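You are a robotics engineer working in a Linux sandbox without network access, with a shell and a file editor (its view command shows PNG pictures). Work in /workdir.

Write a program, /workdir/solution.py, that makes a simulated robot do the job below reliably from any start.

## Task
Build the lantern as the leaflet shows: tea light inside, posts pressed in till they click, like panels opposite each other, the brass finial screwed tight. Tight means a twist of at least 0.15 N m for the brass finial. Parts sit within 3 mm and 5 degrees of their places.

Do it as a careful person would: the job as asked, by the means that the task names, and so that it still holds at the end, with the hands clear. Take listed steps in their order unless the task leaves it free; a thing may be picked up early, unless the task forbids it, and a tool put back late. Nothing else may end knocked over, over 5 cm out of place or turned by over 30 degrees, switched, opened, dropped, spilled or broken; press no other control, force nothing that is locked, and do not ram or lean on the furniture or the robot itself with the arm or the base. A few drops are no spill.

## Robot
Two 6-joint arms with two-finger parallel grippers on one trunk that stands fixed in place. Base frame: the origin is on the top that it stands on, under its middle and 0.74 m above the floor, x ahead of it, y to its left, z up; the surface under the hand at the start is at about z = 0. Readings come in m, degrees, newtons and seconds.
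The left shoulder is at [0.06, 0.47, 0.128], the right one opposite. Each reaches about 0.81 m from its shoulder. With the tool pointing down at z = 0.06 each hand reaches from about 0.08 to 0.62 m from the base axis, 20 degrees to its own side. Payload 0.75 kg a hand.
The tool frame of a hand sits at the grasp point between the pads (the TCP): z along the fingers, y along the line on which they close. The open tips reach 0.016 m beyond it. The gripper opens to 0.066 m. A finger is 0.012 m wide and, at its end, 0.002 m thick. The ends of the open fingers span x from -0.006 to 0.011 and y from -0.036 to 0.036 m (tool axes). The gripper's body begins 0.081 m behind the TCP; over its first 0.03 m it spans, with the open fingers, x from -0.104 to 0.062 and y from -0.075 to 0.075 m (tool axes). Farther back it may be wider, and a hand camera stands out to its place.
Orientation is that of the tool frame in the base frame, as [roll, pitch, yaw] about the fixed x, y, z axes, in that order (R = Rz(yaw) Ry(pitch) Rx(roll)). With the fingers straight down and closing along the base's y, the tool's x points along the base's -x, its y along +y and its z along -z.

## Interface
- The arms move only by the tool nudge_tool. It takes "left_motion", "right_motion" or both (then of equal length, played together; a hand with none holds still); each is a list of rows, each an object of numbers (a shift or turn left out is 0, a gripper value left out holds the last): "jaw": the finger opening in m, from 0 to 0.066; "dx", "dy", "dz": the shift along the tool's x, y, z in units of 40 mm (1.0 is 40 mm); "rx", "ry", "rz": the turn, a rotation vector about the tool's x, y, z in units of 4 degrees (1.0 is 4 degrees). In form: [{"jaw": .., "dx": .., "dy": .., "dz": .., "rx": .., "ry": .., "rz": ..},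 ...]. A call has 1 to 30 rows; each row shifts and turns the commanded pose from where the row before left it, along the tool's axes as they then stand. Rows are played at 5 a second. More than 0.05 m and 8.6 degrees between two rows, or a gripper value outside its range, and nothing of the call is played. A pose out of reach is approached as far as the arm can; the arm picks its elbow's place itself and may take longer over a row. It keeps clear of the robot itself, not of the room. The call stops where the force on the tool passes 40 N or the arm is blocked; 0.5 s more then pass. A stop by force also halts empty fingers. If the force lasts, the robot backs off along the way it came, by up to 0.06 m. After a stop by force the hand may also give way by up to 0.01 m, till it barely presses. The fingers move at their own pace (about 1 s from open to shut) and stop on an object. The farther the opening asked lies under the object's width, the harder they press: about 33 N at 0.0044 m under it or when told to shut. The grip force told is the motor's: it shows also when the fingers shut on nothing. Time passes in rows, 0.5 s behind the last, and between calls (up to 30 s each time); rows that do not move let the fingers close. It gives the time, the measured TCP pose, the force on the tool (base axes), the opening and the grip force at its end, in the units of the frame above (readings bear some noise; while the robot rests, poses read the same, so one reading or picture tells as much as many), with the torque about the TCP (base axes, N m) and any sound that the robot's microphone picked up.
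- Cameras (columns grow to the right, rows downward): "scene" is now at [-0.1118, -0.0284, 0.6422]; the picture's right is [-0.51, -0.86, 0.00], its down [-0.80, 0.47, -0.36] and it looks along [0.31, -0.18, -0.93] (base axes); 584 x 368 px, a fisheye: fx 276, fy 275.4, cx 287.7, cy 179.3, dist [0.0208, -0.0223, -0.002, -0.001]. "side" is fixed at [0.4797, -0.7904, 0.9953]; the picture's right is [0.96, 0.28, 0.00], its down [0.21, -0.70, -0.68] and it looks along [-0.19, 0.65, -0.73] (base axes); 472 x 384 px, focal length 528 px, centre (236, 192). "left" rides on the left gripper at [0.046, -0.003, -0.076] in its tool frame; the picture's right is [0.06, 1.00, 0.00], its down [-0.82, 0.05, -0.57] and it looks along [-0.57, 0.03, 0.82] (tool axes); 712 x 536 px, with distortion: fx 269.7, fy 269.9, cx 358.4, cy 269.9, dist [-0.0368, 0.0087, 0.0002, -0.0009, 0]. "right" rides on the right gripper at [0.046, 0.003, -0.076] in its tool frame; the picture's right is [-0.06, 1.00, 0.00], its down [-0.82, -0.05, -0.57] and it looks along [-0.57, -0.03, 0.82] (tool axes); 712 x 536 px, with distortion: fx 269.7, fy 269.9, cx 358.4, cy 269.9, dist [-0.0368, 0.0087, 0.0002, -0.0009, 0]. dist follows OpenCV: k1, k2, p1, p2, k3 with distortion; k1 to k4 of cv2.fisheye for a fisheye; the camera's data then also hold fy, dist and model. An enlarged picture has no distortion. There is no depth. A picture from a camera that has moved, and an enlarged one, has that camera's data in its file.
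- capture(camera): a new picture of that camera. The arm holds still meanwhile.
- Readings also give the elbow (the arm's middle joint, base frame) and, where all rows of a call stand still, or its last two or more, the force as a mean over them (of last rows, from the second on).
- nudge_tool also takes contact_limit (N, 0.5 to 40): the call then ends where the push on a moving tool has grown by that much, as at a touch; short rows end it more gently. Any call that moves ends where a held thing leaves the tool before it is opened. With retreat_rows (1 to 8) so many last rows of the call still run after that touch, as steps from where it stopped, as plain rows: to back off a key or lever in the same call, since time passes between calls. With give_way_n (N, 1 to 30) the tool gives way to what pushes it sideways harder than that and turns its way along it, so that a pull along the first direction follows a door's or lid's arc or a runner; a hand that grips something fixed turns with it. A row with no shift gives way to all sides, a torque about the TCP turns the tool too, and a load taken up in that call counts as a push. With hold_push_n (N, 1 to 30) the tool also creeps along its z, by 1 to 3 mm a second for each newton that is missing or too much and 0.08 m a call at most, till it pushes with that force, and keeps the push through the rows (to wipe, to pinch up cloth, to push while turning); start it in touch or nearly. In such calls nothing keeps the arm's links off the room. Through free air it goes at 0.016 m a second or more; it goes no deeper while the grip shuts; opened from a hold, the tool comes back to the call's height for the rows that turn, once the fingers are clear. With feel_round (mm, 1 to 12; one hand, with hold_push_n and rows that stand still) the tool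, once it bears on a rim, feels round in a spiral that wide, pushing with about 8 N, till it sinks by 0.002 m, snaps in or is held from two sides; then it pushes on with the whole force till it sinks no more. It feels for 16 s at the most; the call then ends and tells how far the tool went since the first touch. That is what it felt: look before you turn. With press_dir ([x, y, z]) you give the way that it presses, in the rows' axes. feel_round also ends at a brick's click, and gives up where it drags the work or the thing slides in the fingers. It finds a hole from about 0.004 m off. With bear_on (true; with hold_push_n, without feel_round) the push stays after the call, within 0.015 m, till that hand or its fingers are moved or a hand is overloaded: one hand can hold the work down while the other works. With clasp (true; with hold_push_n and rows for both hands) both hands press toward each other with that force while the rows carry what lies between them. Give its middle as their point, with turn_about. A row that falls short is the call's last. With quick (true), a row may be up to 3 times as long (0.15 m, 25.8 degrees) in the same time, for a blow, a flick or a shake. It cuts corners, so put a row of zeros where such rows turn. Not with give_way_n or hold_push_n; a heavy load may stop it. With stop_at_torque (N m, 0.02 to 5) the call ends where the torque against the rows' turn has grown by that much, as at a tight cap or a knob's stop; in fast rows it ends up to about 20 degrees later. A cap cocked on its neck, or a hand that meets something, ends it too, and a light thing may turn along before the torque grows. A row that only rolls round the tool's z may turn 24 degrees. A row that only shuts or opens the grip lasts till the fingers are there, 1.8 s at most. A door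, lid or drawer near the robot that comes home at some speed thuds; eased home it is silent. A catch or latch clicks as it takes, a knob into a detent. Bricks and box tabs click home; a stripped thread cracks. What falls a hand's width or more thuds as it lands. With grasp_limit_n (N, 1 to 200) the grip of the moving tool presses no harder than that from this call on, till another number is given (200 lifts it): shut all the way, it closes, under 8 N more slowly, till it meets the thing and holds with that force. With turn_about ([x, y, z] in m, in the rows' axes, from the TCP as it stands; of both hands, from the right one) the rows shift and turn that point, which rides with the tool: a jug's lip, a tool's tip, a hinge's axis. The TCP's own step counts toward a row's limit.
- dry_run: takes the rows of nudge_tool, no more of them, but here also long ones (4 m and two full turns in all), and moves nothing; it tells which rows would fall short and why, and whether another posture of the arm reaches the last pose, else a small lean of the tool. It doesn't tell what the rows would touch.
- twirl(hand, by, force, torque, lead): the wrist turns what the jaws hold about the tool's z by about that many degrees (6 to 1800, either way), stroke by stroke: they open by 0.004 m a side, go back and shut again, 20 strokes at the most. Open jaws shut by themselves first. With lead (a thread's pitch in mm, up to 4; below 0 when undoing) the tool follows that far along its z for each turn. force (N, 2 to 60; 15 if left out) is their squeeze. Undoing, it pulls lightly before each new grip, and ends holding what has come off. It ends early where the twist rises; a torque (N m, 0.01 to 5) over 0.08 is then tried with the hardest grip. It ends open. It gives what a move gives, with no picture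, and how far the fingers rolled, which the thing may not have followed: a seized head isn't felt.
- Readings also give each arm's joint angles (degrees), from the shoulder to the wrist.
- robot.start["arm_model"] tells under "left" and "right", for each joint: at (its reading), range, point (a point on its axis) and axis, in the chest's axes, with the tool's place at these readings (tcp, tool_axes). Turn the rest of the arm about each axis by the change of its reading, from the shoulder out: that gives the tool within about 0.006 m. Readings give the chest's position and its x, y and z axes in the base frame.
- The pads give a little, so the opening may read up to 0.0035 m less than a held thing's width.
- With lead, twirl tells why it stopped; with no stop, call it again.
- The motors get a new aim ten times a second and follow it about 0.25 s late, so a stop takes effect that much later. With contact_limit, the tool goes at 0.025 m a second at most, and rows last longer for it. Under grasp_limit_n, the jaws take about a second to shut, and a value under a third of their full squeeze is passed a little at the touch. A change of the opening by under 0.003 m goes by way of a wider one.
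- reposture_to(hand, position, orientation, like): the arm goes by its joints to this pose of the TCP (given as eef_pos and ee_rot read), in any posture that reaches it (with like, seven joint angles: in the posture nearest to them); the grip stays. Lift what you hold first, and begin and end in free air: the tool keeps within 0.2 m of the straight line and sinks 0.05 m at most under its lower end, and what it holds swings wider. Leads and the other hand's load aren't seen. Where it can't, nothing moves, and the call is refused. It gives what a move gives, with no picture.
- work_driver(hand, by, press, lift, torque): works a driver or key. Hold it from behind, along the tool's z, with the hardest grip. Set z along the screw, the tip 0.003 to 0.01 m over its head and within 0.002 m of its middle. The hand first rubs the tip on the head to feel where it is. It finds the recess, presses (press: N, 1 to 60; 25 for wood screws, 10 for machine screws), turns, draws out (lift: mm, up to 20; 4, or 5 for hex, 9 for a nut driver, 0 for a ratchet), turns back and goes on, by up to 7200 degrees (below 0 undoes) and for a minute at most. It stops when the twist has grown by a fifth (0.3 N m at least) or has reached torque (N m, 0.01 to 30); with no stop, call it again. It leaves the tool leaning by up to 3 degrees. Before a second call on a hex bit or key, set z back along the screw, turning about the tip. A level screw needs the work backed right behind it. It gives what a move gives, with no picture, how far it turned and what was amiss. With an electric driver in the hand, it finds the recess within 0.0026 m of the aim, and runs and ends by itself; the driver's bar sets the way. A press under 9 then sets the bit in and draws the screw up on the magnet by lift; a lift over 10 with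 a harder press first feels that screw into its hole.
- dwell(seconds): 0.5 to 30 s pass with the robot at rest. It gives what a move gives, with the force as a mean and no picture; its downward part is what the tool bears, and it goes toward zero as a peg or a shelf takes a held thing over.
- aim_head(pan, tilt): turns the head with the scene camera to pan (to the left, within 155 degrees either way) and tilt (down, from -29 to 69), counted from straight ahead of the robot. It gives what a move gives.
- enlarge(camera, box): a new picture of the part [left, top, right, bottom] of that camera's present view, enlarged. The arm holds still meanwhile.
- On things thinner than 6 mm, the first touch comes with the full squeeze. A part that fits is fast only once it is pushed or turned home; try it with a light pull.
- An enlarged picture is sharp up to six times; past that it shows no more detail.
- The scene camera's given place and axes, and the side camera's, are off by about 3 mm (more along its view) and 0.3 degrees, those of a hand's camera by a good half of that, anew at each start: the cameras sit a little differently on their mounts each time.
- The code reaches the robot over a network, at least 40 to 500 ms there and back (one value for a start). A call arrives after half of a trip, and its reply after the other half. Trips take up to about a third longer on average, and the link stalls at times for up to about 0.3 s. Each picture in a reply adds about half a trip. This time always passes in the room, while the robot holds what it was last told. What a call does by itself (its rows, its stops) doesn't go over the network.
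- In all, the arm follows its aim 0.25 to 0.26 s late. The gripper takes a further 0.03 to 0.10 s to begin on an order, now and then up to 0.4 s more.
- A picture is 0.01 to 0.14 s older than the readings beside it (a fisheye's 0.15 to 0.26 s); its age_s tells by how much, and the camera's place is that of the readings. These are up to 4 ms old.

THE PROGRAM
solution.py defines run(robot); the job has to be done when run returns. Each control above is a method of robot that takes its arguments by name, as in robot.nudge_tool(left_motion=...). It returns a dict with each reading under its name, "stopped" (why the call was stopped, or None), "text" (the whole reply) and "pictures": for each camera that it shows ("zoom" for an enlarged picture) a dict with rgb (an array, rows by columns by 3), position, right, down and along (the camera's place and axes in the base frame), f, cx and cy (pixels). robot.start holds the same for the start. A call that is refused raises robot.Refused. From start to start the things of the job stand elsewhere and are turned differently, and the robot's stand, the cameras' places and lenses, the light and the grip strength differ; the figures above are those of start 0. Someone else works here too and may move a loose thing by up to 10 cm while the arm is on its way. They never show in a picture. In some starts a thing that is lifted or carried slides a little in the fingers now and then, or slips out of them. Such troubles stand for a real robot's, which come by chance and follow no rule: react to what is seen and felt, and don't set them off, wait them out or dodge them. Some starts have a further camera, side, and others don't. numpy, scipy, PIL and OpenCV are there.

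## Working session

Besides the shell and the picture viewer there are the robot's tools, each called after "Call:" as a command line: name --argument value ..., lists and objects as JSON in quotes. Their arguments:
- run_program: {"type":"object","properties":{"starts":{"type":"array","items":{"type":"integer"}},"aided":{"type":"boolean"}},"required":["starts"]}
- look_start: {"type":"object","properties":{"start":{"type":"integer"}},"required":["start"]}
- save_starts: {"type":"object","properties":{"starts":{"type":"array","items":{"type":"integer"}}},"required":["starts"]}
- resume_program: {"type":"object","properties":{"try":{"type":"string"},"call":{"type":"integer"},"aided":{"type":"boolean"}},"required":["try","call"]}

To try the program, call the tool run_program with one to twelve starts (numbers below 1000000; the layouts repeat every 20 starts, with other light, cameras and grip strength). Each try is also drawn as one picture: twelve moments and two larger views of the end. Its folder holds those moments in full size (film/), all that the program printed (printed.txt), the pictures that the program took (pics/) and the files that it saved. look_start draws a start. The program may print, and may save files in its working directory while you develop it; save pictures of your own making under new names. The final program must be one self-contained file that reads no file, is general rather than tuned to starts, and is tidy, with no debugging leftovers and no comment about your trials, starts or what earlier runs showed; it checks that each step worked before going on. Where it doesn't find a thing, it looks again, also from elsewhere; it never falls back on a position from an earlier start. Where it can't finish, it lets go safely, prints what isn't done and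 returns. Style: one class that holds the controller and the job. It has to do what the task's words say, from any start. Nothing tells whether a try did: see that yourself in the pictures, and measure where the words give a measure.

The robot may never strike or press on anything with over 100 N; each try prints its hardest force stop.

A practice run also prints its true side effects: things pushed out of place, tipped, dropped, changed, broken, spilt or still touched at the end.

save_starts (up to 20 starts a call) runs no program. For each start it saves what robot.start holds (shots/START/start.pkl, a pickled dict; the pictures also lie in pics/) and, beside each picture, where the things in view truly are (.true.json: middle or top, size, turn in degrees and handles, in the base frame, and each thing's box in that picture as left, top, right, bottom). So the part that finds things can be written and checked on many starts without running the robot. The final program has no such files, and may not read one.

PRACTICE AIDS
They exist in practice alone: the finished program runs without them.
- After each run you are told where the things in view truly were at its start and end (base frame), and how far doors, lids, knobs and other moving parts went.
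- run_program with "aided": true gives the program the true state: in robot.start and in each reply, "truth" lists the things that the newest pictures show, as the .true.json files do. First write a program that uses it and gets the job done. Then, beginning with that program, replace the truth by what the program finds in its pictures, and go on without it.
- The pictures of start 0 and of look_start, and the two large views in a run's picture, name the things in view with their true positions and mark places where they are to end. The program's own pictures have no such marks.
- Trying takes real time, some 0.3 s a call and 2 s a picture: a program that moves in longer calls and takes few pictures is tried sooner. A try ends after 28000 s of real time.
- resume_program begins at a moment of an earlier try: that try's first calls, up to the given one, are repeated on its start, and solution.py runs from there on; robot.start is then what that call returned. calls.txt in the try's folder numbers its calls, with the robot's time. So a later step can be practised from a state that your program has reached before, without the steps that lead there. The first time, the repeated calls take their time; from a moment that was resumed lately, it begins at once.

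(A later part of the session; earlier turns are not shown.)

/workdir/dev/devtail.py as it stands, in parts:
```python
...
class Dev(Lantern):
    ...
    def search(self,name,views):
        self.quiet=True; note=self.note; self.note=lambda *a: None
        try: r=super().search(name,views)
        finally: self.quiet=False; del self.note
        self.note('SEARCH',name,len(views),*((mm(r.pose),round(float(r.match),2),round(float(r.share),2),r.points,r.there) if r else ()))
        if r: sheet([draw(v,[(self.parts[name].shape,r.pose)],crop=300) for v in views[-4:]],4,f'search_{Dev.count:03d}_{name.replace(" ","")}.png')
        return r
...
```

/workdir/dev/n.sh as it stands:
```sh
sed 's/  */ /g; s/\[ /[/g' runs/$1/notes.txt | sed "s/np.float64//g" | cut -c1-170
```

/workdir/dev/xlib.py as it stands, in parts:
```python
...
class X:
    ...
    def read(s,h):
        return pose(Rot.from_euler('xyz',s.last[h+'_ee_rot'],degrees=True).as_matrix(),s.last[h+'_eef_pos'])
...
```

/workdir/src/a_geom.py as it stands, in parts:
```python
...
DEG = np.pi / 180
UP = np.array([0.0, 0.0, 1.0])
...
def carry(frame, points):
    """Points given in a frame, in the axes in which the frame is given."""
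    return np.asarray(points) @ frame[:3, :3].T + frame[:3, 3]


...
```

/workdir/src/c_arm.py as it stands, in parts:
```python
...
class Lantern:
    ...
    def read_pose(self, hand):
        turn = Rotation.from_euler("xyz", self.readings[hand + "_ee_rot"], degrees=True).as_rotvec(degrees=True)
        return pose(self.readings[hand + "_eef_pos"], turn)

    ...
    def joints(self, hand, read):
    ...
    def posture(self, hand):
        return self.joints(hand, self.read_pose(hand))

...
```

```bash
cd /workdir; python3 - <<'E'
import re,glob
for run in sorted(glob.glob('runs/034_start*')):
    out=''
    for l in open(run+'/notes.txt'):
        t=l.split('] ',1)[-1].split()
        if not t: continue
        if t[0]=='SCREWED': out+=f'\n   first A {t[1]}:'
        elif t[0]=='VARIANT': out+=f'\n   {t[1]} {t[2]}:'
        elif t[0]=='load': out+=f' {float(t[1]):.0f}={t[2]}'
        elif t[0]=='ease': out+=f' e{t[2]}' if not out.endswith(f'e{t[2]}') else ''
        elif t[0]=='ROOF': out+=f' |R{t[-1]}'
        elif t[0]=='PRESS': out+=f' P{t[-1]}'
        elif t[0] in('touch','lifted','opened'): out+=f' {t[0][0]}{t[1]}'
        elif t[0] in('RESULT','RESULT2','END'): out+=f' =>{t[-1] if t[0]!="END" else t[1]}'
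        elif t[0] in('STOP','CRASH') and out: out+=' '+t[0]
    if out: print(run[-3:],out)
E
```

```text
501  =>2
504 
   first A 0: 4=0 8=0 12=2 16=1 20=0 24=0 e2 e0 |R0 t0 4=1 8=2 12=2 16=2 20=3 24=3 e3 e2 e0 l0 |R0 t0 4=1 8=1 12=2 16=2 20=2 24=2 e2 e1 l0 |R0 t1 4=1 8=2 12=2 16=2 20=2 24=4 e4 e2 e1 l1 P1 P2 P3 =>4
   A 0: 4=0 8=1 12=1 16=2 20=2 24=2 e0 e2 e0 e1 e0 o1 =>1 |R1 t0 4=0 8=1 12=2 16=2 20=3 24=3 e3 e2 e1 l1 =>1
   B 0: o0 |R0 t0 4=0 8=0 12=2 16=2 20=3 24=3 e3 e2 e1 l1 =>1 |R1 t1 4=1 8=2 12=2 16=3 20=3 24=3 e3 e1 e0 l0 =>0
   C 0: o1 |R1 t0 2=0 5=1 8=2 10=2 12=2 15=2 e2 l2 |R2 t4 2=4 5=4 8=4 e4 e2 l2 =>2 |R2 t2 4=2 8=2 12=3 16=3 20=3 24=2 e2 l2 =>2
   A 0: 4=0 8=2 12=1 16=1 20=1 24=3 e2 e1 e0 e1 o0 =>0 |R0 t0 4=1 8=2 12=2 16=2 20=2 24=3 e3 e2 l2 =>2
   B 0: o0 |R0 t0 4=1 8=2 12=2 16=2 20=2 24=2 e2 e1 l1 =>1 |R1 t1 4=1 8=1 12=2 16=2 20=2 24=2 e2 e0 l0 =>0
505  =>0
507 
   first A 0: 4=0 8=0 12=0 16=0 20=0 24=2 e0 |R1 t0 4=0 8=3 12=3 16=3 20=3 24=3 e3 l3 |R3 t2 4=2 8=2 12=2 16=2 20=3 STOP |R2 t2 4=2 8=2 12=2 16=2 20=3 24=3 e3 l3 |R3 t3 4=3 8=2 12=2 16=2 20=2 24=3 e3 e1 l1 |R1 t1 4=1 8=1 12=2 16=2 20=3 24=3 e3 e2 e1 e0 l0 P0 P1 P1 P2 P2 P3 P3 P2 =>3
   A 0: 4=0 8=0 12=1 16=0 20=0 24=0 e0 e1 e0 o0 =>0 |R0 t0 4=0 8=1 12=2 16=2 20=2 24=2 e2 l2 =>2
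   B 0: o0 |R0 t0 4=0 8=2 12=2 16=2 20=2 24=2 e3 e0 l0 =>0 |R0 t0 4=1 8=2 12=2 16=2 20=2 24=2 e2 e0 l0 =>0
   C 0: o0 |R0 t0 2=0 5=1 8=2 10=2 12=2 15=2 e2 e1 e0 l0 |R0 t2 2=1 5=2 8=2 10=2 12=2 15=2 e2 l0 =>0 |R0 t0 4=0 8=2 12=2 16=2 20=2 24=3 e3 e2 e1 l0 =>0
   A 0: 4=0 8=0 12=1 16=0 20=1 24=0 e0 e3 e2 e0 o0 =>0 |R0 t2 4=2 8=2 12=2 16=2 20=2 STOP CRASH
508 
   first A 0: 4=0 8=0 12=0 16=0 20=1 24=0 e0 e1 e0 |R0 t0 4=0 8=2 12=2 16=2 20=2 24=2 e3 e2 e0 l0 |R0 t0 4=0 8=2 12=2 16=2 20=2 24=2 e2 e1 l1 |R1 t2 4=2 8=2 12=2 16=2 20=2 24=2 e2 l2 P2 P2 P3 P3 =>4
   A 0: 4=0 8=0 12=1 16=0 20=0 24=0 e1 e2 e4 e3 e2 o1 =>1 |R1 t1 4=2 8=2 12=2 16=2 20=2 24=2 e2 e1 e0 l0 =>0
   B 0: o0 |R0 t3 4=3 8=3 12=3 STOP CRASH
510 
   first A 0: 4=0 8=0 12=0 16=0 20=2 24=2 e2 e1 e0 e1 e0 |R0 t0 4=0 8=1 12=2 16=2 20=2 24=2 e2 e0 l0 |R0 t1 4=2 8=2 12=2 16=2 20=2 24=3 e3 e2 l1 |R1 t0 4=1 8=1 12=2 16=2 20=3 24=3 e3 e1 l1 P1 P0 P1 P1 P1 P2 P3 =>4
   A 0: 4=0 8=1 12=0 16=0 20=0 24=0 e0 o0 =>0 |R0 t0 4=1 8=2 12=2 16=2 20=2 24=2 e2 e1 l1 =>1
   B 0: o0 |R0 t2 4=2 8=2 12=3 16=3 20=3 24=3 e3 e4 l4 =>4
   C 0: o0 |R0 t1 2=1 5=1 8=2 10=2 12=2 15=2 e2 e0 l0 |R0 t0 2=1 5=1 8=2 10=2 12=2 15=2 e2 e0 l0 =>0 |R0 t0 4=0 8=2 12=2 16=2 20=2 24=2 e2 e1 l1 =>1
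   A 0: 4=0 8=0 12=0 16=0 20=0 24=0 e2 e0 o0 =>0 |R0 t2 4=2 8=2 12=2 16=2 STOP CRASH
511 
   first A 0: 4=0 8=0 12=0 16=0 20=0 24=0 e0 |R0 t2 4=1 8=2 12=2 16=2 20=2 24=2 e2 e0 l0 |R0 t0 4=2 8=2 12=2 16=2 20=2 24=2 e2 e0 l0 |R0 t0 4=0 8=0 12=3 16=3 20=3 24=3 e3 l3 P3 =>4
   A 0: 4=0 8=1 12=1 16=1 20=1 24=0 e0 o0 =>0 |R0 t0 4=2 8=2 12=3 16=3 20=3 24=3 e3 l3 =>3
   B 0: o0 |R0 t0 4=0 8=2 12=2 16=2 20=2 24=2 e2 l2 =>2 |R2 t1 4=0 8=2 12=2 16=2 20=2 24=3 e3 e2 e0 l0 =>0
   C 0: o0 |R0 t1 2=1 5=1 8=2 10=2 12=2 15=2 e2 l2 |R2 t2 2=1 5=1 8=2 10=2 12=2 15=2 e2 e1 e0 l0 =>0 |R0 t0 4=0 8=1 12=2 16=2 20=2 24=2 e2 e1 l1 =>1
   A 0: 4=0 8=0 12=0 16=0 20=1 24=1 e0 o0 =>0 |R0 STOP CRASH
513 
   first A 0: 4=0 8=0 12=0 16=3 20=3 24=3 e3 e0 |R0 t0 4=3 8=3 12=3 16=3 20=2 24=2 e2 e1 l1 |R1 t1 4=1 8=1 12=2 16=2 20=2 24=3 e3 e2 e1 e0 l0 |R0 t0 4=0 8=2 12=2 16=2 20=2 24=2 e2 e0 l0 P0 P1 P0 P1 P2 P3 =>4
   A 0: 4=0 8=0 12=1 16=1 20=1 24=1 e1 e2 e0 o0 =>0 |R0 t0 4=0 8=2 12=2 16=2 20=2 24=2 e2 e1 e0 l0 =>0
   B 0: o0 |R0 t1 4=1 8=1 12=2 16=2 20=2 24=2 e2 e1 e0 l0 =>0 |R0 t0 4=0 8=2 12=2 16=2 20=2 24=2 e2 e1 l1 =>1
   C 0: o2 |R2 t2 2=2 5=2 8=2 10=2 12=2 15=2 e2 l2 |R2 t2 2=1 5=1 8=2 10=2 12=2 15=2 e2 e0 l0 =>0 |R0 t0 4=1 8=1 12=2 16=2 20=2 24=2 e2 e3 e1 e0 l0 =>0
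   A 0: 4=1 8=1 12=0 16=1 20=1 24=1 e3 e0 e1 e0 o0 =>0 |R0 t0 4=0 8=2 12=2 16=2 20=2 24=2 e2 e0 l0 =>0
   B 0: o0 |R0 t0 4=1 8=2 12=2 16=2 20=2 24=2 e2 e1 l1 =>1 |R1 t1 4=1 8=1 12=2 16=2 20=2 24=2 e2 e1 e2 l2 =>2
514 
   first A 0: 4=0 8=0 12=0 16=1 20=3 24=1 e2 e3 e2 e0 |R0 t0 4=0 8=1 12=2 16=2 20=2 24=3 e3 l3 |R3 t3 4=3 8=3 12=3 16=3 20=3 24=3 e3 e2 e1 e0 l0 |R0 t1 4=1 8=2 12=2 16=2 20=2 24=2 e2 e0 l0 P0 P0 P1 P2 P3 =>4
   A 0: 4=0 8=0 12=1 16=0 20=1 24=3 e0 e1 e0 o0 =>0 |R0 t0 4=2 8=2 12=2 16=2 20=2 24=2 e2 e1 e0 l0 =>0
   B 0: o0 |R0 t1 4=1 8=1 12=2 16=2 20=2 24=2 e2 e1 l1 =>1 |R1 t1 4=0 8=2 12=2 16=2 20=3 24=3 e2 e1 l1 =>1
   C 0: o0 |R0 t0 2=0 5=1 8=2 10=2 12=2 15=2 e2 e1 e0 l0 |R0 t0 2=0 5=2 8=2 10=2 12=2 15=2 e2 e1 e0 l0 =>0 |R0 t0 4=0 8=2 12=2 16=2 20=2 24=2 e2 e1 e0 l0 =>0
   A 0: 4=0 8=2 12=0 16=1 20=0 24=0 e1 e0 o0 =>0 |R0 t0 4=1 8=1 12=2 16=2 20=2 24=2 e2 e1 l1 =>1
   B 0: o0 |R0 t0 4=1 8=1 12=2 16=2 20=2 24=3 e3 e2 l2 =>2 |R2 t2 4=2 8=2 12=2 16=2 20=2 24=2 e2 e1 l1 =>1
   A 0: 4=1 8=1 12=1 16=1 20=3 24=2 e1 e0 o0 =>0 |R0 t0 4=1 8=2 12=2 16=2 20=2 24=2 e2 e0 l0 =>0
516 
   first A 0: 4=0 8=0 12=0 16=1 20=0 24=0 e3 e0 |R0 t2 4=2 8=2 12=2 16=2 20=2 24=2 e2 e3 l3 |R3 t0 4=0 8=2 12=2 16=2 20=2 24=2 e2 e0 l0 |R0 t0 4=0 8=2 12=2 16=2 20=2 24=2 e2 e1 l1 P1 P1 P0 P0 P1 P2 P3 P3 =>2
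   A 0: 4=0 8=2 12=2 16=0 20=0 24=2 e0 e2 o1 =>1 |R1 t1 4=1 8=2 12=2 16=2 20=2 24=3 e3 l3 =>3
   B 0: o0 |R0 t0 4=0 8=2 12=2 16=2 20=2 24=2 e2 e1 l1 =>1 |R1 t2 4=1 8=2 12=2 16=2 20=2 24=2 e2 e0 l0 =>0
   C 0: o0 |R0 t0 2=0 5=2 8=2 10=2 12=2 15=2 e2 e1 l0 |R0 t0 2=2 5=2 8=2 10=2 12=2 15=2 e2 e0 l0 =>0 |R0 t0 4=0 8=2 12=2 16=2 20=2 24=2 e3 e2 e0 l0 =>0
   A 0: 4=0 8=0 12=0 16=1 20=2 24=1 e2 e0 e1 e0 o1 =>1 |R1 t1 4=0 8=2 12=2 16=2 20=3 24=3 e2 e0 l0 =>0
   B 0: o0 |R0 t1 4=1 8=2 12=2 16=3 20=3 24=3 e3 e2 e1 l1 =>1 |R1 t1 4=1 8=2 12=2 16=2 20=2 24=3 e3 e2 l2 =>2
   A 0: 4=0 8=0 12=2 16=2 20=3 24=3 e3 o0 =>0 |R0 t0 4=0 8=2 12=2 16=2 20=2 24=2 e2 l2 =>2
517  =>1
519 
   first A 0: 4=0 8=1 12=0 16=0 20=1 24=0 e1 e0 |R2 t2 4=0 8=2 12=2 16=2 20=2 24=2 e2 e1 e0 l0 |R0 t0 4=0 8=2 12=2 16=2 20=2 24=2 e2 e1 l1 |R1 t0 4=0 8=1 12=2 16=2 20=2 24=3 e3 e2 l2 P2 P2 P3 P2 P2 P3 P3 =>4
   A 0: 4=0 8=0 12=1 16=1 20=0 24=0 e0 e1 e0 o1 =>1 |R1 t1 4=1 8=2 12=2 16=2 20=2 24=2 e2 e1 l1 =>1
   B 0: o0 |R0 t0 4=2 8=2 12=2 16=3 20=3 24=3 e3 l3 =>3 |R3 t0 4=0 8=1 12=2 16=3 20=3 24=3 e3 e1 l1 =>1
   C 0: o0 |R0 t2 2=2 5=1 8=2 10=2 12=2 15=2 e2 e1 e0 l0 |R0 t2 2=2 5=2 8=2 10=2 12=2 15=2 e2 e0 l0 =>0 |R0 t0 4=0 8=2 12=2 16=3 20=3 24=3 e3 e1 e0 l0 =>0
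   A 0: 4=1 8=2 12=2 16=1 20=0 24=0 e2 e1 e2 o1 =>1 |R1 t1 4=1 8=2 12=2 16=2 20=2 24=2 e2 l2 =>2
   B 0: o0 |R0 t1 4=1 8=2 12=2 16=2 20=2 24=2 e2 e0 l0 =>0 |R0 t0 4=0 8=2 12=2 16=2 20=3 24=3 e3 l3 =>3
   A 0: 4=0 8=0 12=0 16=1 20=0 24=0 e1 o1 =>1 |R1 t1 4=2 8=2 12=2 16=2 20=2 24=2 e3 e0 l0 =>0
```

```bash
cd /workdir; python3 - <<'E'
import re,glob,collections,numpy as np
for run in sorted(glob.glob('runs/034_start*')):
    out='';raw=0;tal=0;on=False; Z=collections.defaultdict(list)
    for l in open(run+'/notes.txt'):
        t=l.split('] ',1)[-1].split()
        if not t: continue
        if t[0]=='SCREWED': on=True
        if t[0]=='HEARD':
            d=l.count('snap')-l.count('pop'); raw+=d; tal=int(np.clip(tal+d,0,4))
        if t[0]=='LOOSENED' and on: out+=f' L{raw}'
        m=re.search(r'fit roof \[(.*?)\]',l)
        if m and on and '**' not in l: Z[tal].append(float(m[1].split()[2]))
    if on: print(run[-3:],out,{k:(len(v),round(np.mean(v),2),round(np.std(v),2)) for k,v in sorted(Z.items())})
E
sh dev/n.sh 034_start514 | sed -n '/SCREWED/,/END/p' | grep -v near | head -64 | cut -c1-110
```

```text
504  L-1 L-1 L-1 L-1 L-1 {0: (8, np.float64(136.55), np.float64(0.07)), 1: (6, np.float64(136.5), np.float64(0.12)), 2: (5, np.float64(136.5), np.float64(0.11)), 3: (1, np.float64(136.5), np.float64(0.0)), 4: (1, np.float64(136.6), np.float64(0.0))}
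507  L-1 L-1 L-1 L-1 {0: (11, np.float64(136.33), np.float64(0.04)), 1: (5, np.float64(136.56), np.float64(0.37)), 2: (5, np.float64(136.42), np.float64(0.04)), 3: (6, np.float64(136.45), np.float64(0.13))}
508  L0 L0 {0: (5, np.float64(136.28), np.float64(0.12)), 1: (2, np.float64(136.25), np.float64(0.05)), 2: (2, np.float64(136.2), np.float64(0.0)), 3: (2, np.float64(136.4), np.float64(0.1)), 4: (1, np.float64(136.4), np.float64(0.0))}
510  L0 L0 L0 L0 {0: (10, np.float64(136.01), np.float64(0.15)), 1: (7, np.float64(136.06), np.float64(0.1)), 2: (1, np.float64(136.1), np.float64(0.0)), 3: (1, np.float64(136.3), np.float64(0.0)), 4: (2, np.float64(136.05), np.float64(0.05))}
511  L0 L0 L0 L0 {0: (9, np.float64(136.46), np.float64(0.29)), 1: (1, np.float64(136.6), np.float64(0.0)), 2: (2, np.float64(136.35), np.float64(0.05)), 3: (2, np.float64(136.4), np.float64(0.1)), 4: (1, np.float64(136.6), np.float64(0.0))}
513  L0 L0 L0 L0 L0 {0: (14, np.float64(136.49), np.float64(0.38)), 1: (5, np.float64(136.42), np.float64(0.1)), 2: (3, np.float64(136.4), np.float64(0.0)), 3: (1, np.float64(136.4), np.float64(0.0)), 4: (1, np.float64(136.4), np.float64(0.0))}
514  L0 L0 L0 L0 L0 L0 {0: (15, np.float64(136.3), np.float64(0.16)), 1: (5, np.float64(136.42), np.float64(0.07)), 2: (2, np.float64(136.4), np.float64(0.0)), 3: (2, np.float64(136.4), np.float64(0.1)), 4: (1, np.float64(136.5), np.float64(0.0))}
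516  L0 L0 L0 L0 L0 L0 {0: (14, np.float64(136.24), np.float64(0.21)), 1: (7, np.float64(136.09), np.float64(0.11)), 2: (3, np.float64(136.17), np.float64(0.05)), 3: (4, np.float64(136.28), np.float64(0.11))}
519  L0 L0 L0 L0 L0 L0 {0: (8, np.float64(136.41), np.float64(0.06)), 1: (6, np.float64(136.48), np.float64(0.07)), 2: (7, np.float64(136.46), np.float64(0.27)), 3: (5, np.float64(136.48), np.float64(0.1)), 4: (1, np.float64(136.6), np.float64(0.0))}
[490 957s] SCREWED 0
[491 958s] load 4.0 0
[492 959s] load 8.0 0
[493 960s] load 12.0 0
[494 961s] HEARD snap
[494 961s] load 16.0 1
[495 962s] HEARD snap, snap
[495 962s] load 20.0 3
[496 963s] HEARD pop, pop
[496 963s] load 24.0 1
[497 964s] HEARD snap
[497 964s] ease 20.0 2
[498 965s] HEARD snap
[498 965s] ease 16.0 3
[499 966s] ease 12.0 3
[500 967s] HEARD pop
[500 967s] ease 8.0 2
[501 968s] HEARD pop, pop
[501 968s] ease 4.0 0
[502 969s] ease 0 0
[507 974s] fit roof [-0. -0.2 136.8 0. -0.2 -1.3] d [0.4 -0.2 0.3 -0. 0. -0.5] 0.4 1.0 624 
[507 974s] fit finial [-0.1 -0.2 183.7 0. -0.3 -0.4] d [0.1 -0. 1. -0. -0.1 0.9] 0.31 0.94 328 
[507 974s] fit finial [-0.8 -0.4 185.2 -0.1 -0.3 -0.5] d [-0.6 -0.2 -2.6 -0.2 -0.1 0.8] 0.31 0.94 328 
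[507 974s] fit finial [-1.7 -0.4 191.5 -0. -1.1 -1.3] d [-1.6 -0.2 -2.2 -0.1 -0.9 -0. ] 0.2 0.92 328 
[507 974s] SEATED finial [0.1 -0. 1. -0. -0.1 0.9] True
[507 974s] checkpoint 0
[507 974s] ROOF (0, 0) left [-0.1 -1.2 163.9 179.8 -0. 88.7] 1.2 0
[511 989s] fit roof [0. -0.4 136.3 0. -0.2 -1.3] d [0. -0.2 -0.4 -0. 0. -0. ] 0.51 1.0 256 
[516 998s] touch 0
[517 1000s] load 4.0 0
[518 1000s] HEARD snap
[518 1000s] load 8.0 1
[519 1002s] HEARD snap
[519 1002s] load 12.0 2
[520 1003s] load 16.0 2
[521 1004s] load 20.0 2
[522 1005s] HEARD snap
[522 1005s] load 24.0 3
[523 1006s] ease 20.0 3
[524 1007s] ease 16.0 3
[525 1008s] ease 12.0 3
[526 1009s] ease 8.0 3
[527 1010s] ease 4.0 3
[528 1011s] ease 0 3
[529 1013s] lifted 3
[529 1013s] ROOF (0, 0) left [-0.1 -1.4 163.4 179.8 -0. 88.7] 1.2 3
[531 1014s] fit roof [0. -0.3 136.5 0. -0.2 -1.3] d [0. 0.1 0.1 -0. 0. -0. ] 0.51 1.0 257 
[533 1018s] touch 3
[534 1020s] load 4.0 3
[535 1020s] load 8.0 3
[536 1022s] load 12.0 3
[537 1022s] HEARD snap, pop
[537 1022s] load 16.0 3
[538 1024s] load 20.0 3
[539 1025s] load 24.0 3
[540 1026s] ease 20.0 3
[541 1027s] ease 16.0 3
[542 1028s] ease 12.0 3
[543 1029s] HEARD pop
[543 1029s] ease 8.0 2
[544 1030s] HEARD pop
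[544 1030s] ease 4.0 1
[545 1031s] HEARD pop
[545 1031s] ease 0 0
```

```bash
cd /workdir; cat > dev/pr.py <<'E'
import sys,pickle,re,glob
exec(''.join(open(f'/workdir/src/{n}.py').read() for n in('a_geom','b_vision','c_arm'))+'\n'+open('/workdir/dev/dv.py').read())
run=sys.argv[1]; which=[int(a) for a in sys.argv[2:]]
L=pickle.load(open(f'runs/{run}/log.pkl','rb')); s=int(run.split('start')[1])%20
x=Lantern(SimpleNamespace(start=pickle.load(open(f'/workdir/shots/{s}/start.pkl','rb'))))
k=-1
for l in open(f'runs/{run}/notes.txt'):
    t=l.split('] ',1)[-1].split(); m=re.match(r'\[(\d+)',l)
    if not t or not m: continue
    n=int(m[1])
    if t[0]=='ROOF':
        k+=1; h=t[3]; q0=None
        if k in which: print(l.strip()[:100])
    if k in which and t[0] in('touch','load','ease','lifted') and h:
        if q0 is None:
            rows=[n-2,n-1]
        else: rows=[n-1]
        for i in rows:
            x.readings.update(L[i]['r']); q=x.posture(h); T=x.read_pose(h); lag=x.joints(h,L[i]['aim'][h])-q
            if q0 is None: q0,T0=q,T; rad=np.array([np.cos(q[0]),np.sin(q[0]),0]); tan=np.cross(UP,rad); print('q',np.round(q/DEG))
            d=(carry(T,UP*0.016)-carry(T0,UP*0.016))*1000; F=np.array(L[i]['r'][h+'_wrist_force'])
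            print(' '.join(t[:2]).ljust(9),'tip %5.1f %5.1f %5.1f'%(d@rad,d@tan,d[2]),'dq',' '.join('%5.2f'%v for v in ((q-q0)/DEG)[:5]),'lag',' '.join('%5.2f'%v for v in (lag/DEG)[:5]),'F %5.1f %5.1f %5.1f'%(F@rad,F@tan,F[2]),L[i]['r'].get('heard',''))
        if t[0]=='lifted': h=None
E
python3 dev/pr.py 034_start514 0 1; python3 dev/pr.py 034_start514 6 7
```

```text
[507 974s] ROOF (0, 0) left [ -0.1  -1.2 163.9 179.8  -0.   88.7] 1.2 0
q [-64.  32.  62.  -2.  84.  31.]
touch 0   tip   0.0   0.0   0.0 dq  0.00  0.00  0.00  0.00  0.00 lag -0.56  0.73 -0.26  0.15  0.04 F  -3.4   1.1   0.3 
touch 0   tip   1.1  -0.5  -3.9 dq -0.09  0.35  0.20  0.05 -0.47 lag -0.46  1.21 -0.39  0.10  0.28 F  -9.6   0.6   1.1 
load 4.0  tip   2.1  -0.5  -4.1 dq -0.08  0.41  0.16  0.03 -0.70 lag -0.23  1.23 -0.29  0.10  0.59 F   3.3   0.8   9.1 
load 8.0  tip   2.0  -0.6  -4.1 dq -0.09  0.37  0.21  0.04 -0.73 lag -0.20  1.86 -0.07  0.14  0.40 F  -4.3   0.9   9.2 snap
load 12.0 tip   2.1  -0.7  -4.2 dq -0.07  0.45  0.12 -0.05 -0.65 lag -0.24  2.28  0.40  0.29  0.32 F  -1.2   1.4  16.0 snap
load 16.0 tip   2.2  -0.8  -4.3 dq -0.07  0.47  0.10 -0.05 -0.66 lag -0.21  2.87  0.63  0.27  0.41 F   2.5   0.6  22.4 
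load 20.0 tip   2.0  -0.7  -4.4 dq -0.05  0.53  0.02 -0.09 -0.50 lag -0.24  3.36  1.02  0.37  0.26 F  -8.4   0.2  21.4 
load 24.0 tip   2.1  -0.7  -4.4 dq -0.05  0.55 -0.01 -0.09 -0.49 lag -0.21  3.94  1.28  0.41  0.41 F  -8.0  -0.3  26.3 snap
ease 20.0 tip   2.0  -0.6  -4.3 dq -0.03  0.54 -0.01 -0.09 -0.48 lag -0.23  3.04  0.93  0.34  0.39 F  -2.0  -0.4  22.3 
ease 16.0 tip   2.2  -0.7  -4.2 dq -0.08  0.54 -0.03  0.00 -0.51 lag -0.17  2.50  0.63  0.19  0.43 F   5.1  -0.7  20.6 
ease 12.0 tip   2.2  -0.5  -4.2 dq -0.05  0.63 -0.17 -0.04 -0.32 lag -0.25  1.87  0.44  0.24  0.20 F  -4.6  -1.0  11.1 
ease 8.0  tip   2.2  -0.5  -4.1 dq -0.05  0.63 -0.19 -0.04 -0.31 lag -0.22  1.43  0.00  0.15  0.35 F   0.5  -0.0   9.3 
ease 4.0  tip   2.0  -0.5  -4.0 dq -0.07  0.67 -0.27  0.02 -0.18 lag -0.20  0.85 -0.24  0.03  0.23 F  -4.2  -0.7   1.6 
ease 0    tip   2.2  -0.5  -3.9 dq -0.05  0.63 -0.22 -0.03 -0.27 lag -0.23  0.41 -0.70  0.07  0.44 F   4.0  -0.4   1.1 
lifted 3  tip   1.3  -0.0   7.8 dq -0.04 -0.79 -0.26  0.09 -0.17 lag -0.24 -0.31 -0.66 -0.05  0.34 F   8.3  -0.3  -0.2 
[529 1013s] ROOF (0, 0) left [ -0.1  -1.4 163.4 179.8  -0.   88.7] 1.2 3
q [-64.  31.  63.  -2.  84.  31.]
touch 3   tip   0.0   0.0   0.0 dq  0.00  0.00  0.00  0.00  0.00 lag -0.56  1.23 -0.61  0.09  0.82 F   1.6   0.7   3.3 
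touch 3   tip  -1.5  -0.4  -5.5 dq -0.05  0.69 -0.03  0.00  0.51 lag -0.52  1.54 -0.63  0.09  0.55 F  -7.6  -0.5   3.7 
load 4.0  tip  -1.6  -0.4  -5.5 dq -0.04  0.67  0.00  0.00  0.50 lag -0.22  1.67 -0.61  0.03  0.76 F  -9.5  -0.1   4.5 
load 8.0  tip  -1.6  -0.2  -5.6 dq -0.04  1.04 -0.56  0.04  1.13 lag -0.21  1.82  0.29  0.06  0.12 F  -8.0   0.1   9.4 
load 12.0 tip  -1.5  -0.3  -5.7 dq -0.12  1.27 -0.90  0.19  1.50 lag -0.13  2.49  0.39 -0.00  0.38 F  -4.6  -0.5  15.9 
load 16.0 tip  -1.4  -0.1  -5.8 dq -0.17  1.50 -1.24  0.35  1.87 lag -0.16  3.02  0.70  0.04  0.38 F  -1.3  -0.0  21.2 snap, pop
load 20.0 tip  -1.4  -0.1  -5.9 dq -0.22  1.62 -1.41  0.45  2.09 lag -0.16  3.66  0.84  0.12  0.51 F  -7.8  -0.4  22.8 
load 24.0 tip  -1.5  -0.2  -6.0 dq -0.32  1.70 -1.52  0.64  2.24 lag -0.12  4.23  1.08  0.06  0.58 F  -9.6  -0.4  23.7 
ease 20.0 tip  -1.5  -0.1  -5.9 dq -0.34  1.96 -1.95  0.71  2.71 lag -0.19  3.14  1.08  0.10  0.25 F  -0.2   0.5  24.4 
ease 16.0 tip  -1.5  -0.1  -5.9 dq -0.36  2.02 -2.05  0.76  2.83 lag -0.19  2.80  0.44  0.07  0.59 F  -5.0   0.0  16.9 
ease 12.0 tip  -1.5   0.0  -5.8 dq -0.42  2.22 -2.38  0.92  3.22 lag -0.16  2.13  0.37 -0.07  0.32 F   3.1  -0.8  15.6 
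ease 8.0  tip  -1.6   0.1  -5.8 dq -0.46  2.35 -2.59  1.02  3.47 lag -0.17  1.66 -0.08 -0.07  0.47 F  -3.4  -0.3   7.5 pop
ease 4.0  tip  -1.9  -0.0  -5.7 dq -0.48  2.46 -2.77  1.04  3.77 lag -0.19  1.15 -0.40 -0.02  0.42 F  -3.6   0.1   3.9 pop
ease 0    tip  -3.4  -0.1  -5.3 dq -0.51  2.49 -2.89  1.07  4.30 lag -0.18  0.70 -0.78 -0.06  0.21 F  -6.1   0.1  -0.8 pop
lifted 0  tip  -3.5  -0.2   2.3 dq -0.48  1.65 -3.04  1.00  4.40 lag -0.21 -0.59 -0.63  0.01  0.11 F   4.8  -0.2  -3.4 
[709 1326s] ROOF (0, -40) right [  -0.5  -40.   164.2 -179.8    6.   -90.8] 2.6 0
q [ 66.  42.  47.   4.  84. -20.]
touch 0   tip   0.0   0.0   0.0 dq  0.00  0.00  0.00  0.00  0.00 lag -0.06 -1.25  0.56  0.96 -0.44 F  16.2  -0.4   3.5 
touch 0   tip   0.6   1.1  -2.1 dq -0.04 -0.02  0.47  0.41 -0.61 lag -0.05  0.25  0.10  0.67  0.12 F  -0.3   1.3   4.3 
load 2.5  tip   1.1   0.9  -2.1 dq -0.05 -0.03  0.48  0.35 -0.75 lag -0.37 -0.04  0.43  0.72 -0.08 F   5.0   0.1   6.4 
load 5.0  tip   1.1   0.8  -2.1 dq -0.07 -0.10  0.61  0.39 -0.90 lag -0.35  0.41  0.52  0.55 -0.02 F  -1.0   0.2   6.8 snap
load 7.5  tip   1.0   0.2  -2.3 dq -0.17 -0.09  0.64  0.48 -0.90 lag -0.28  0.71  0.83  0.41 -0.12 F   6.7   1.1  14.6 snap
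load 10.0 tip   1.0   0.2  -2.4 dq -0.15 -0.23  0.90  0.42 -1.15 lag -0.39  1.23  0.82  0.48  0.18 F  -5.6   0.9  10.1 
load 12.5 tip   0.9   0.1  -2.4 dq -0.17 -0.33  1.09  0.46 -1.33 lag -0.36  1.58  1.10  0.30  0.15 F  -7.1   0.4  11.7 
load 15.0 tip   1.1   0.1  -2.4 dq -0.14 -0.42  1.25  0.40 -1.53 lag -0.40  1.94  1.35  0.32  0.23 F  -1.4   0.8  18.2 
ease 12.5 tip   1.1   0.1  -2.3 dq -0.16 -0.49  1.36  0.44 -1.66 lag -0.35  1.15  1.18  0.30  0.12 F   7.2   1.6  17.4 
ease 10.0 tip   1.1   0.0  -2.3 dq -0.15 -0.63  1.59  0.38 -1.89 lag -0.40  0.84  0.85  0.48  0.17 F   1.9   0.2  10.9 
ease 7.5  tip   0.9   0.0  -2.2 dq -0.16 -0.77  1.81  0.42 -2.06 lag -0.36  0.46  0.65  0.47  0.06 F  -6.2   1.2   4.4 
ease 5.0  tip   1.0   0.0  -2.1 dq -0.22 -0.78  1.83  0.56 -2.12 lag -0.32 -0.04  0.63  0.44 -0.11 F   8.0   0.9   8.6 
ease 2.5  tip   1.3   0.0  -1.9 dq -0.21 -1.01  2.21  0.56 -2.60 lag -0.38 -0.21  0.06  0.66  0.27 F  12.2   1.6   7.6 pop
ease 0    tip   2.4   0.1  -1.6 dq -0.20 -1.02  2.21  0.57 -2.90 lag -0.39 -0.80  0.23  0.73  0.03 F  14.6   1.3   5.6 pop
lifted 0  tip   1.1   0.1  11.1 dq -0.24 -2.47  2.32  0.63 -2.82 lag -0.35 -1.26  0.11  0.67 -0.05 F  14.2   0.0   2.6 
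[731 1364s] ROOF (0, 40) left [  0.   40.5 164.  179.8   6.   89.3] 2.6 0
q [-60.  21.  78.  -5.  74.  35.]
touch 0   tip   0.0   0.0   0.0 dq  0.00  0.00  0.00  0.00  0.00 lag -0.88  0.83 -0.22  0.32  0.16 F  -5.2  -0.1   0.1 
touch 0   tip   1.0  -1.1  -2.5 dq -0.11  0.31  0.06 -0.08 -0.32 lag -0.78  1.40 -0.29  0.39  0.42 F  -3.1  -0.1   5.9 
load 2.5  tip   0.9  -0.8  -2.5 dq -0.07  0.29  0.08 -0.09 -0.32 lag -0.56  1.21 -0.36  0.55  0.37 F  -5.5   0.2   1.9 
load 5.0  tip   1.0  -1.0  -2.5 dq -0.10  0.32  0.05 -0.08 -0.32 lag -0.50  1.48 -0.10  0.64  0.41 F  -4.0  -0.2   5.9 snap, snap
load 7.5  tip   1.0  -1.0  -2.5 dq -0.12  0.37 -0.03 -0.02 -0.21 lag -0.50  1.76  0.16  0.68  0.35 F  -5.1   0.6   8.3 
load 10.0 tip   1.0  -1.1  -2.7 dq -0.20  0.40 -0.05  0.12 -0.20 lag -0.45  2.09  0.30  0.69  0.49 F  -5.9  -0.4  13.2 
load 12.5 tip   1.0  -1.1  -2.7 dq -0.23  0.46 -0.14  0.17 -0.08 lag -0.51  2.37  0.58  0.87  0.42 F  -4.7   0.3  15.1 
load 15.0 tip   1.1  -1.1  -2.8 dq -0.34  0.47 -0.14  0.41 -0.12 lag -0.42  2.73  0.69  0.78  0.62 F  -4.1   0.1  18.2 
ease 12.5 tip   1.1  -1.1  -2.8 dq -0.40  0.73 -0.54  0.56  0.41 lag -0.46  1.77  0.90  0.74  0.01 F  -0.7   0.0  14.0 
ease 10.0 tip   0.9  -1.0  -2.8 dq -0.47  0.71 -0.52  0.71  0.43 lag -0.46  1.76  0.25  0.64  0.47 F  -2.5  -0.6   9.2 
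ease 7.5  tip   0.8  -1.0  -2.7 dq -0.49  0.76 -0.62  0.76  0.56 lag -0.50  1.37  0.18  0.64  0.31 F  -1.8  -0.9   7.2 
ease 5.0  tip   0.1  -1.0  -2.7 dq -0.47  0.73 -0.58  0.73  0.70 lag -0.55  1.15 -0.18  0.64  0.27 F  -4.1   0.5   2.3 pop
ease 2.5  tip  -0.3  -0.7  -3.0 dq -0.50  0.78 -0.60  0.85  0.84 lag -0.50  0.76 -0.31  0.40  0.23 F  -2.3  -1.0   1.8 pop
ease 0    tip  -0.7  -0.6  -3.0 dq -0.51  0.75 -0.60  0.91  0.94 lag -0.52  0.53 -0.55  0.38  0.23 F   0.6  -0.9  -0.6 
lifted 0  tip  -1.2  -0.2   8.8 dq -0.49 -0.73 -0.72  0.99  1.05 lag -0.54 -0.27 -0.43  0.30  0.12 F   5.5  -1.0  -2.7 
```

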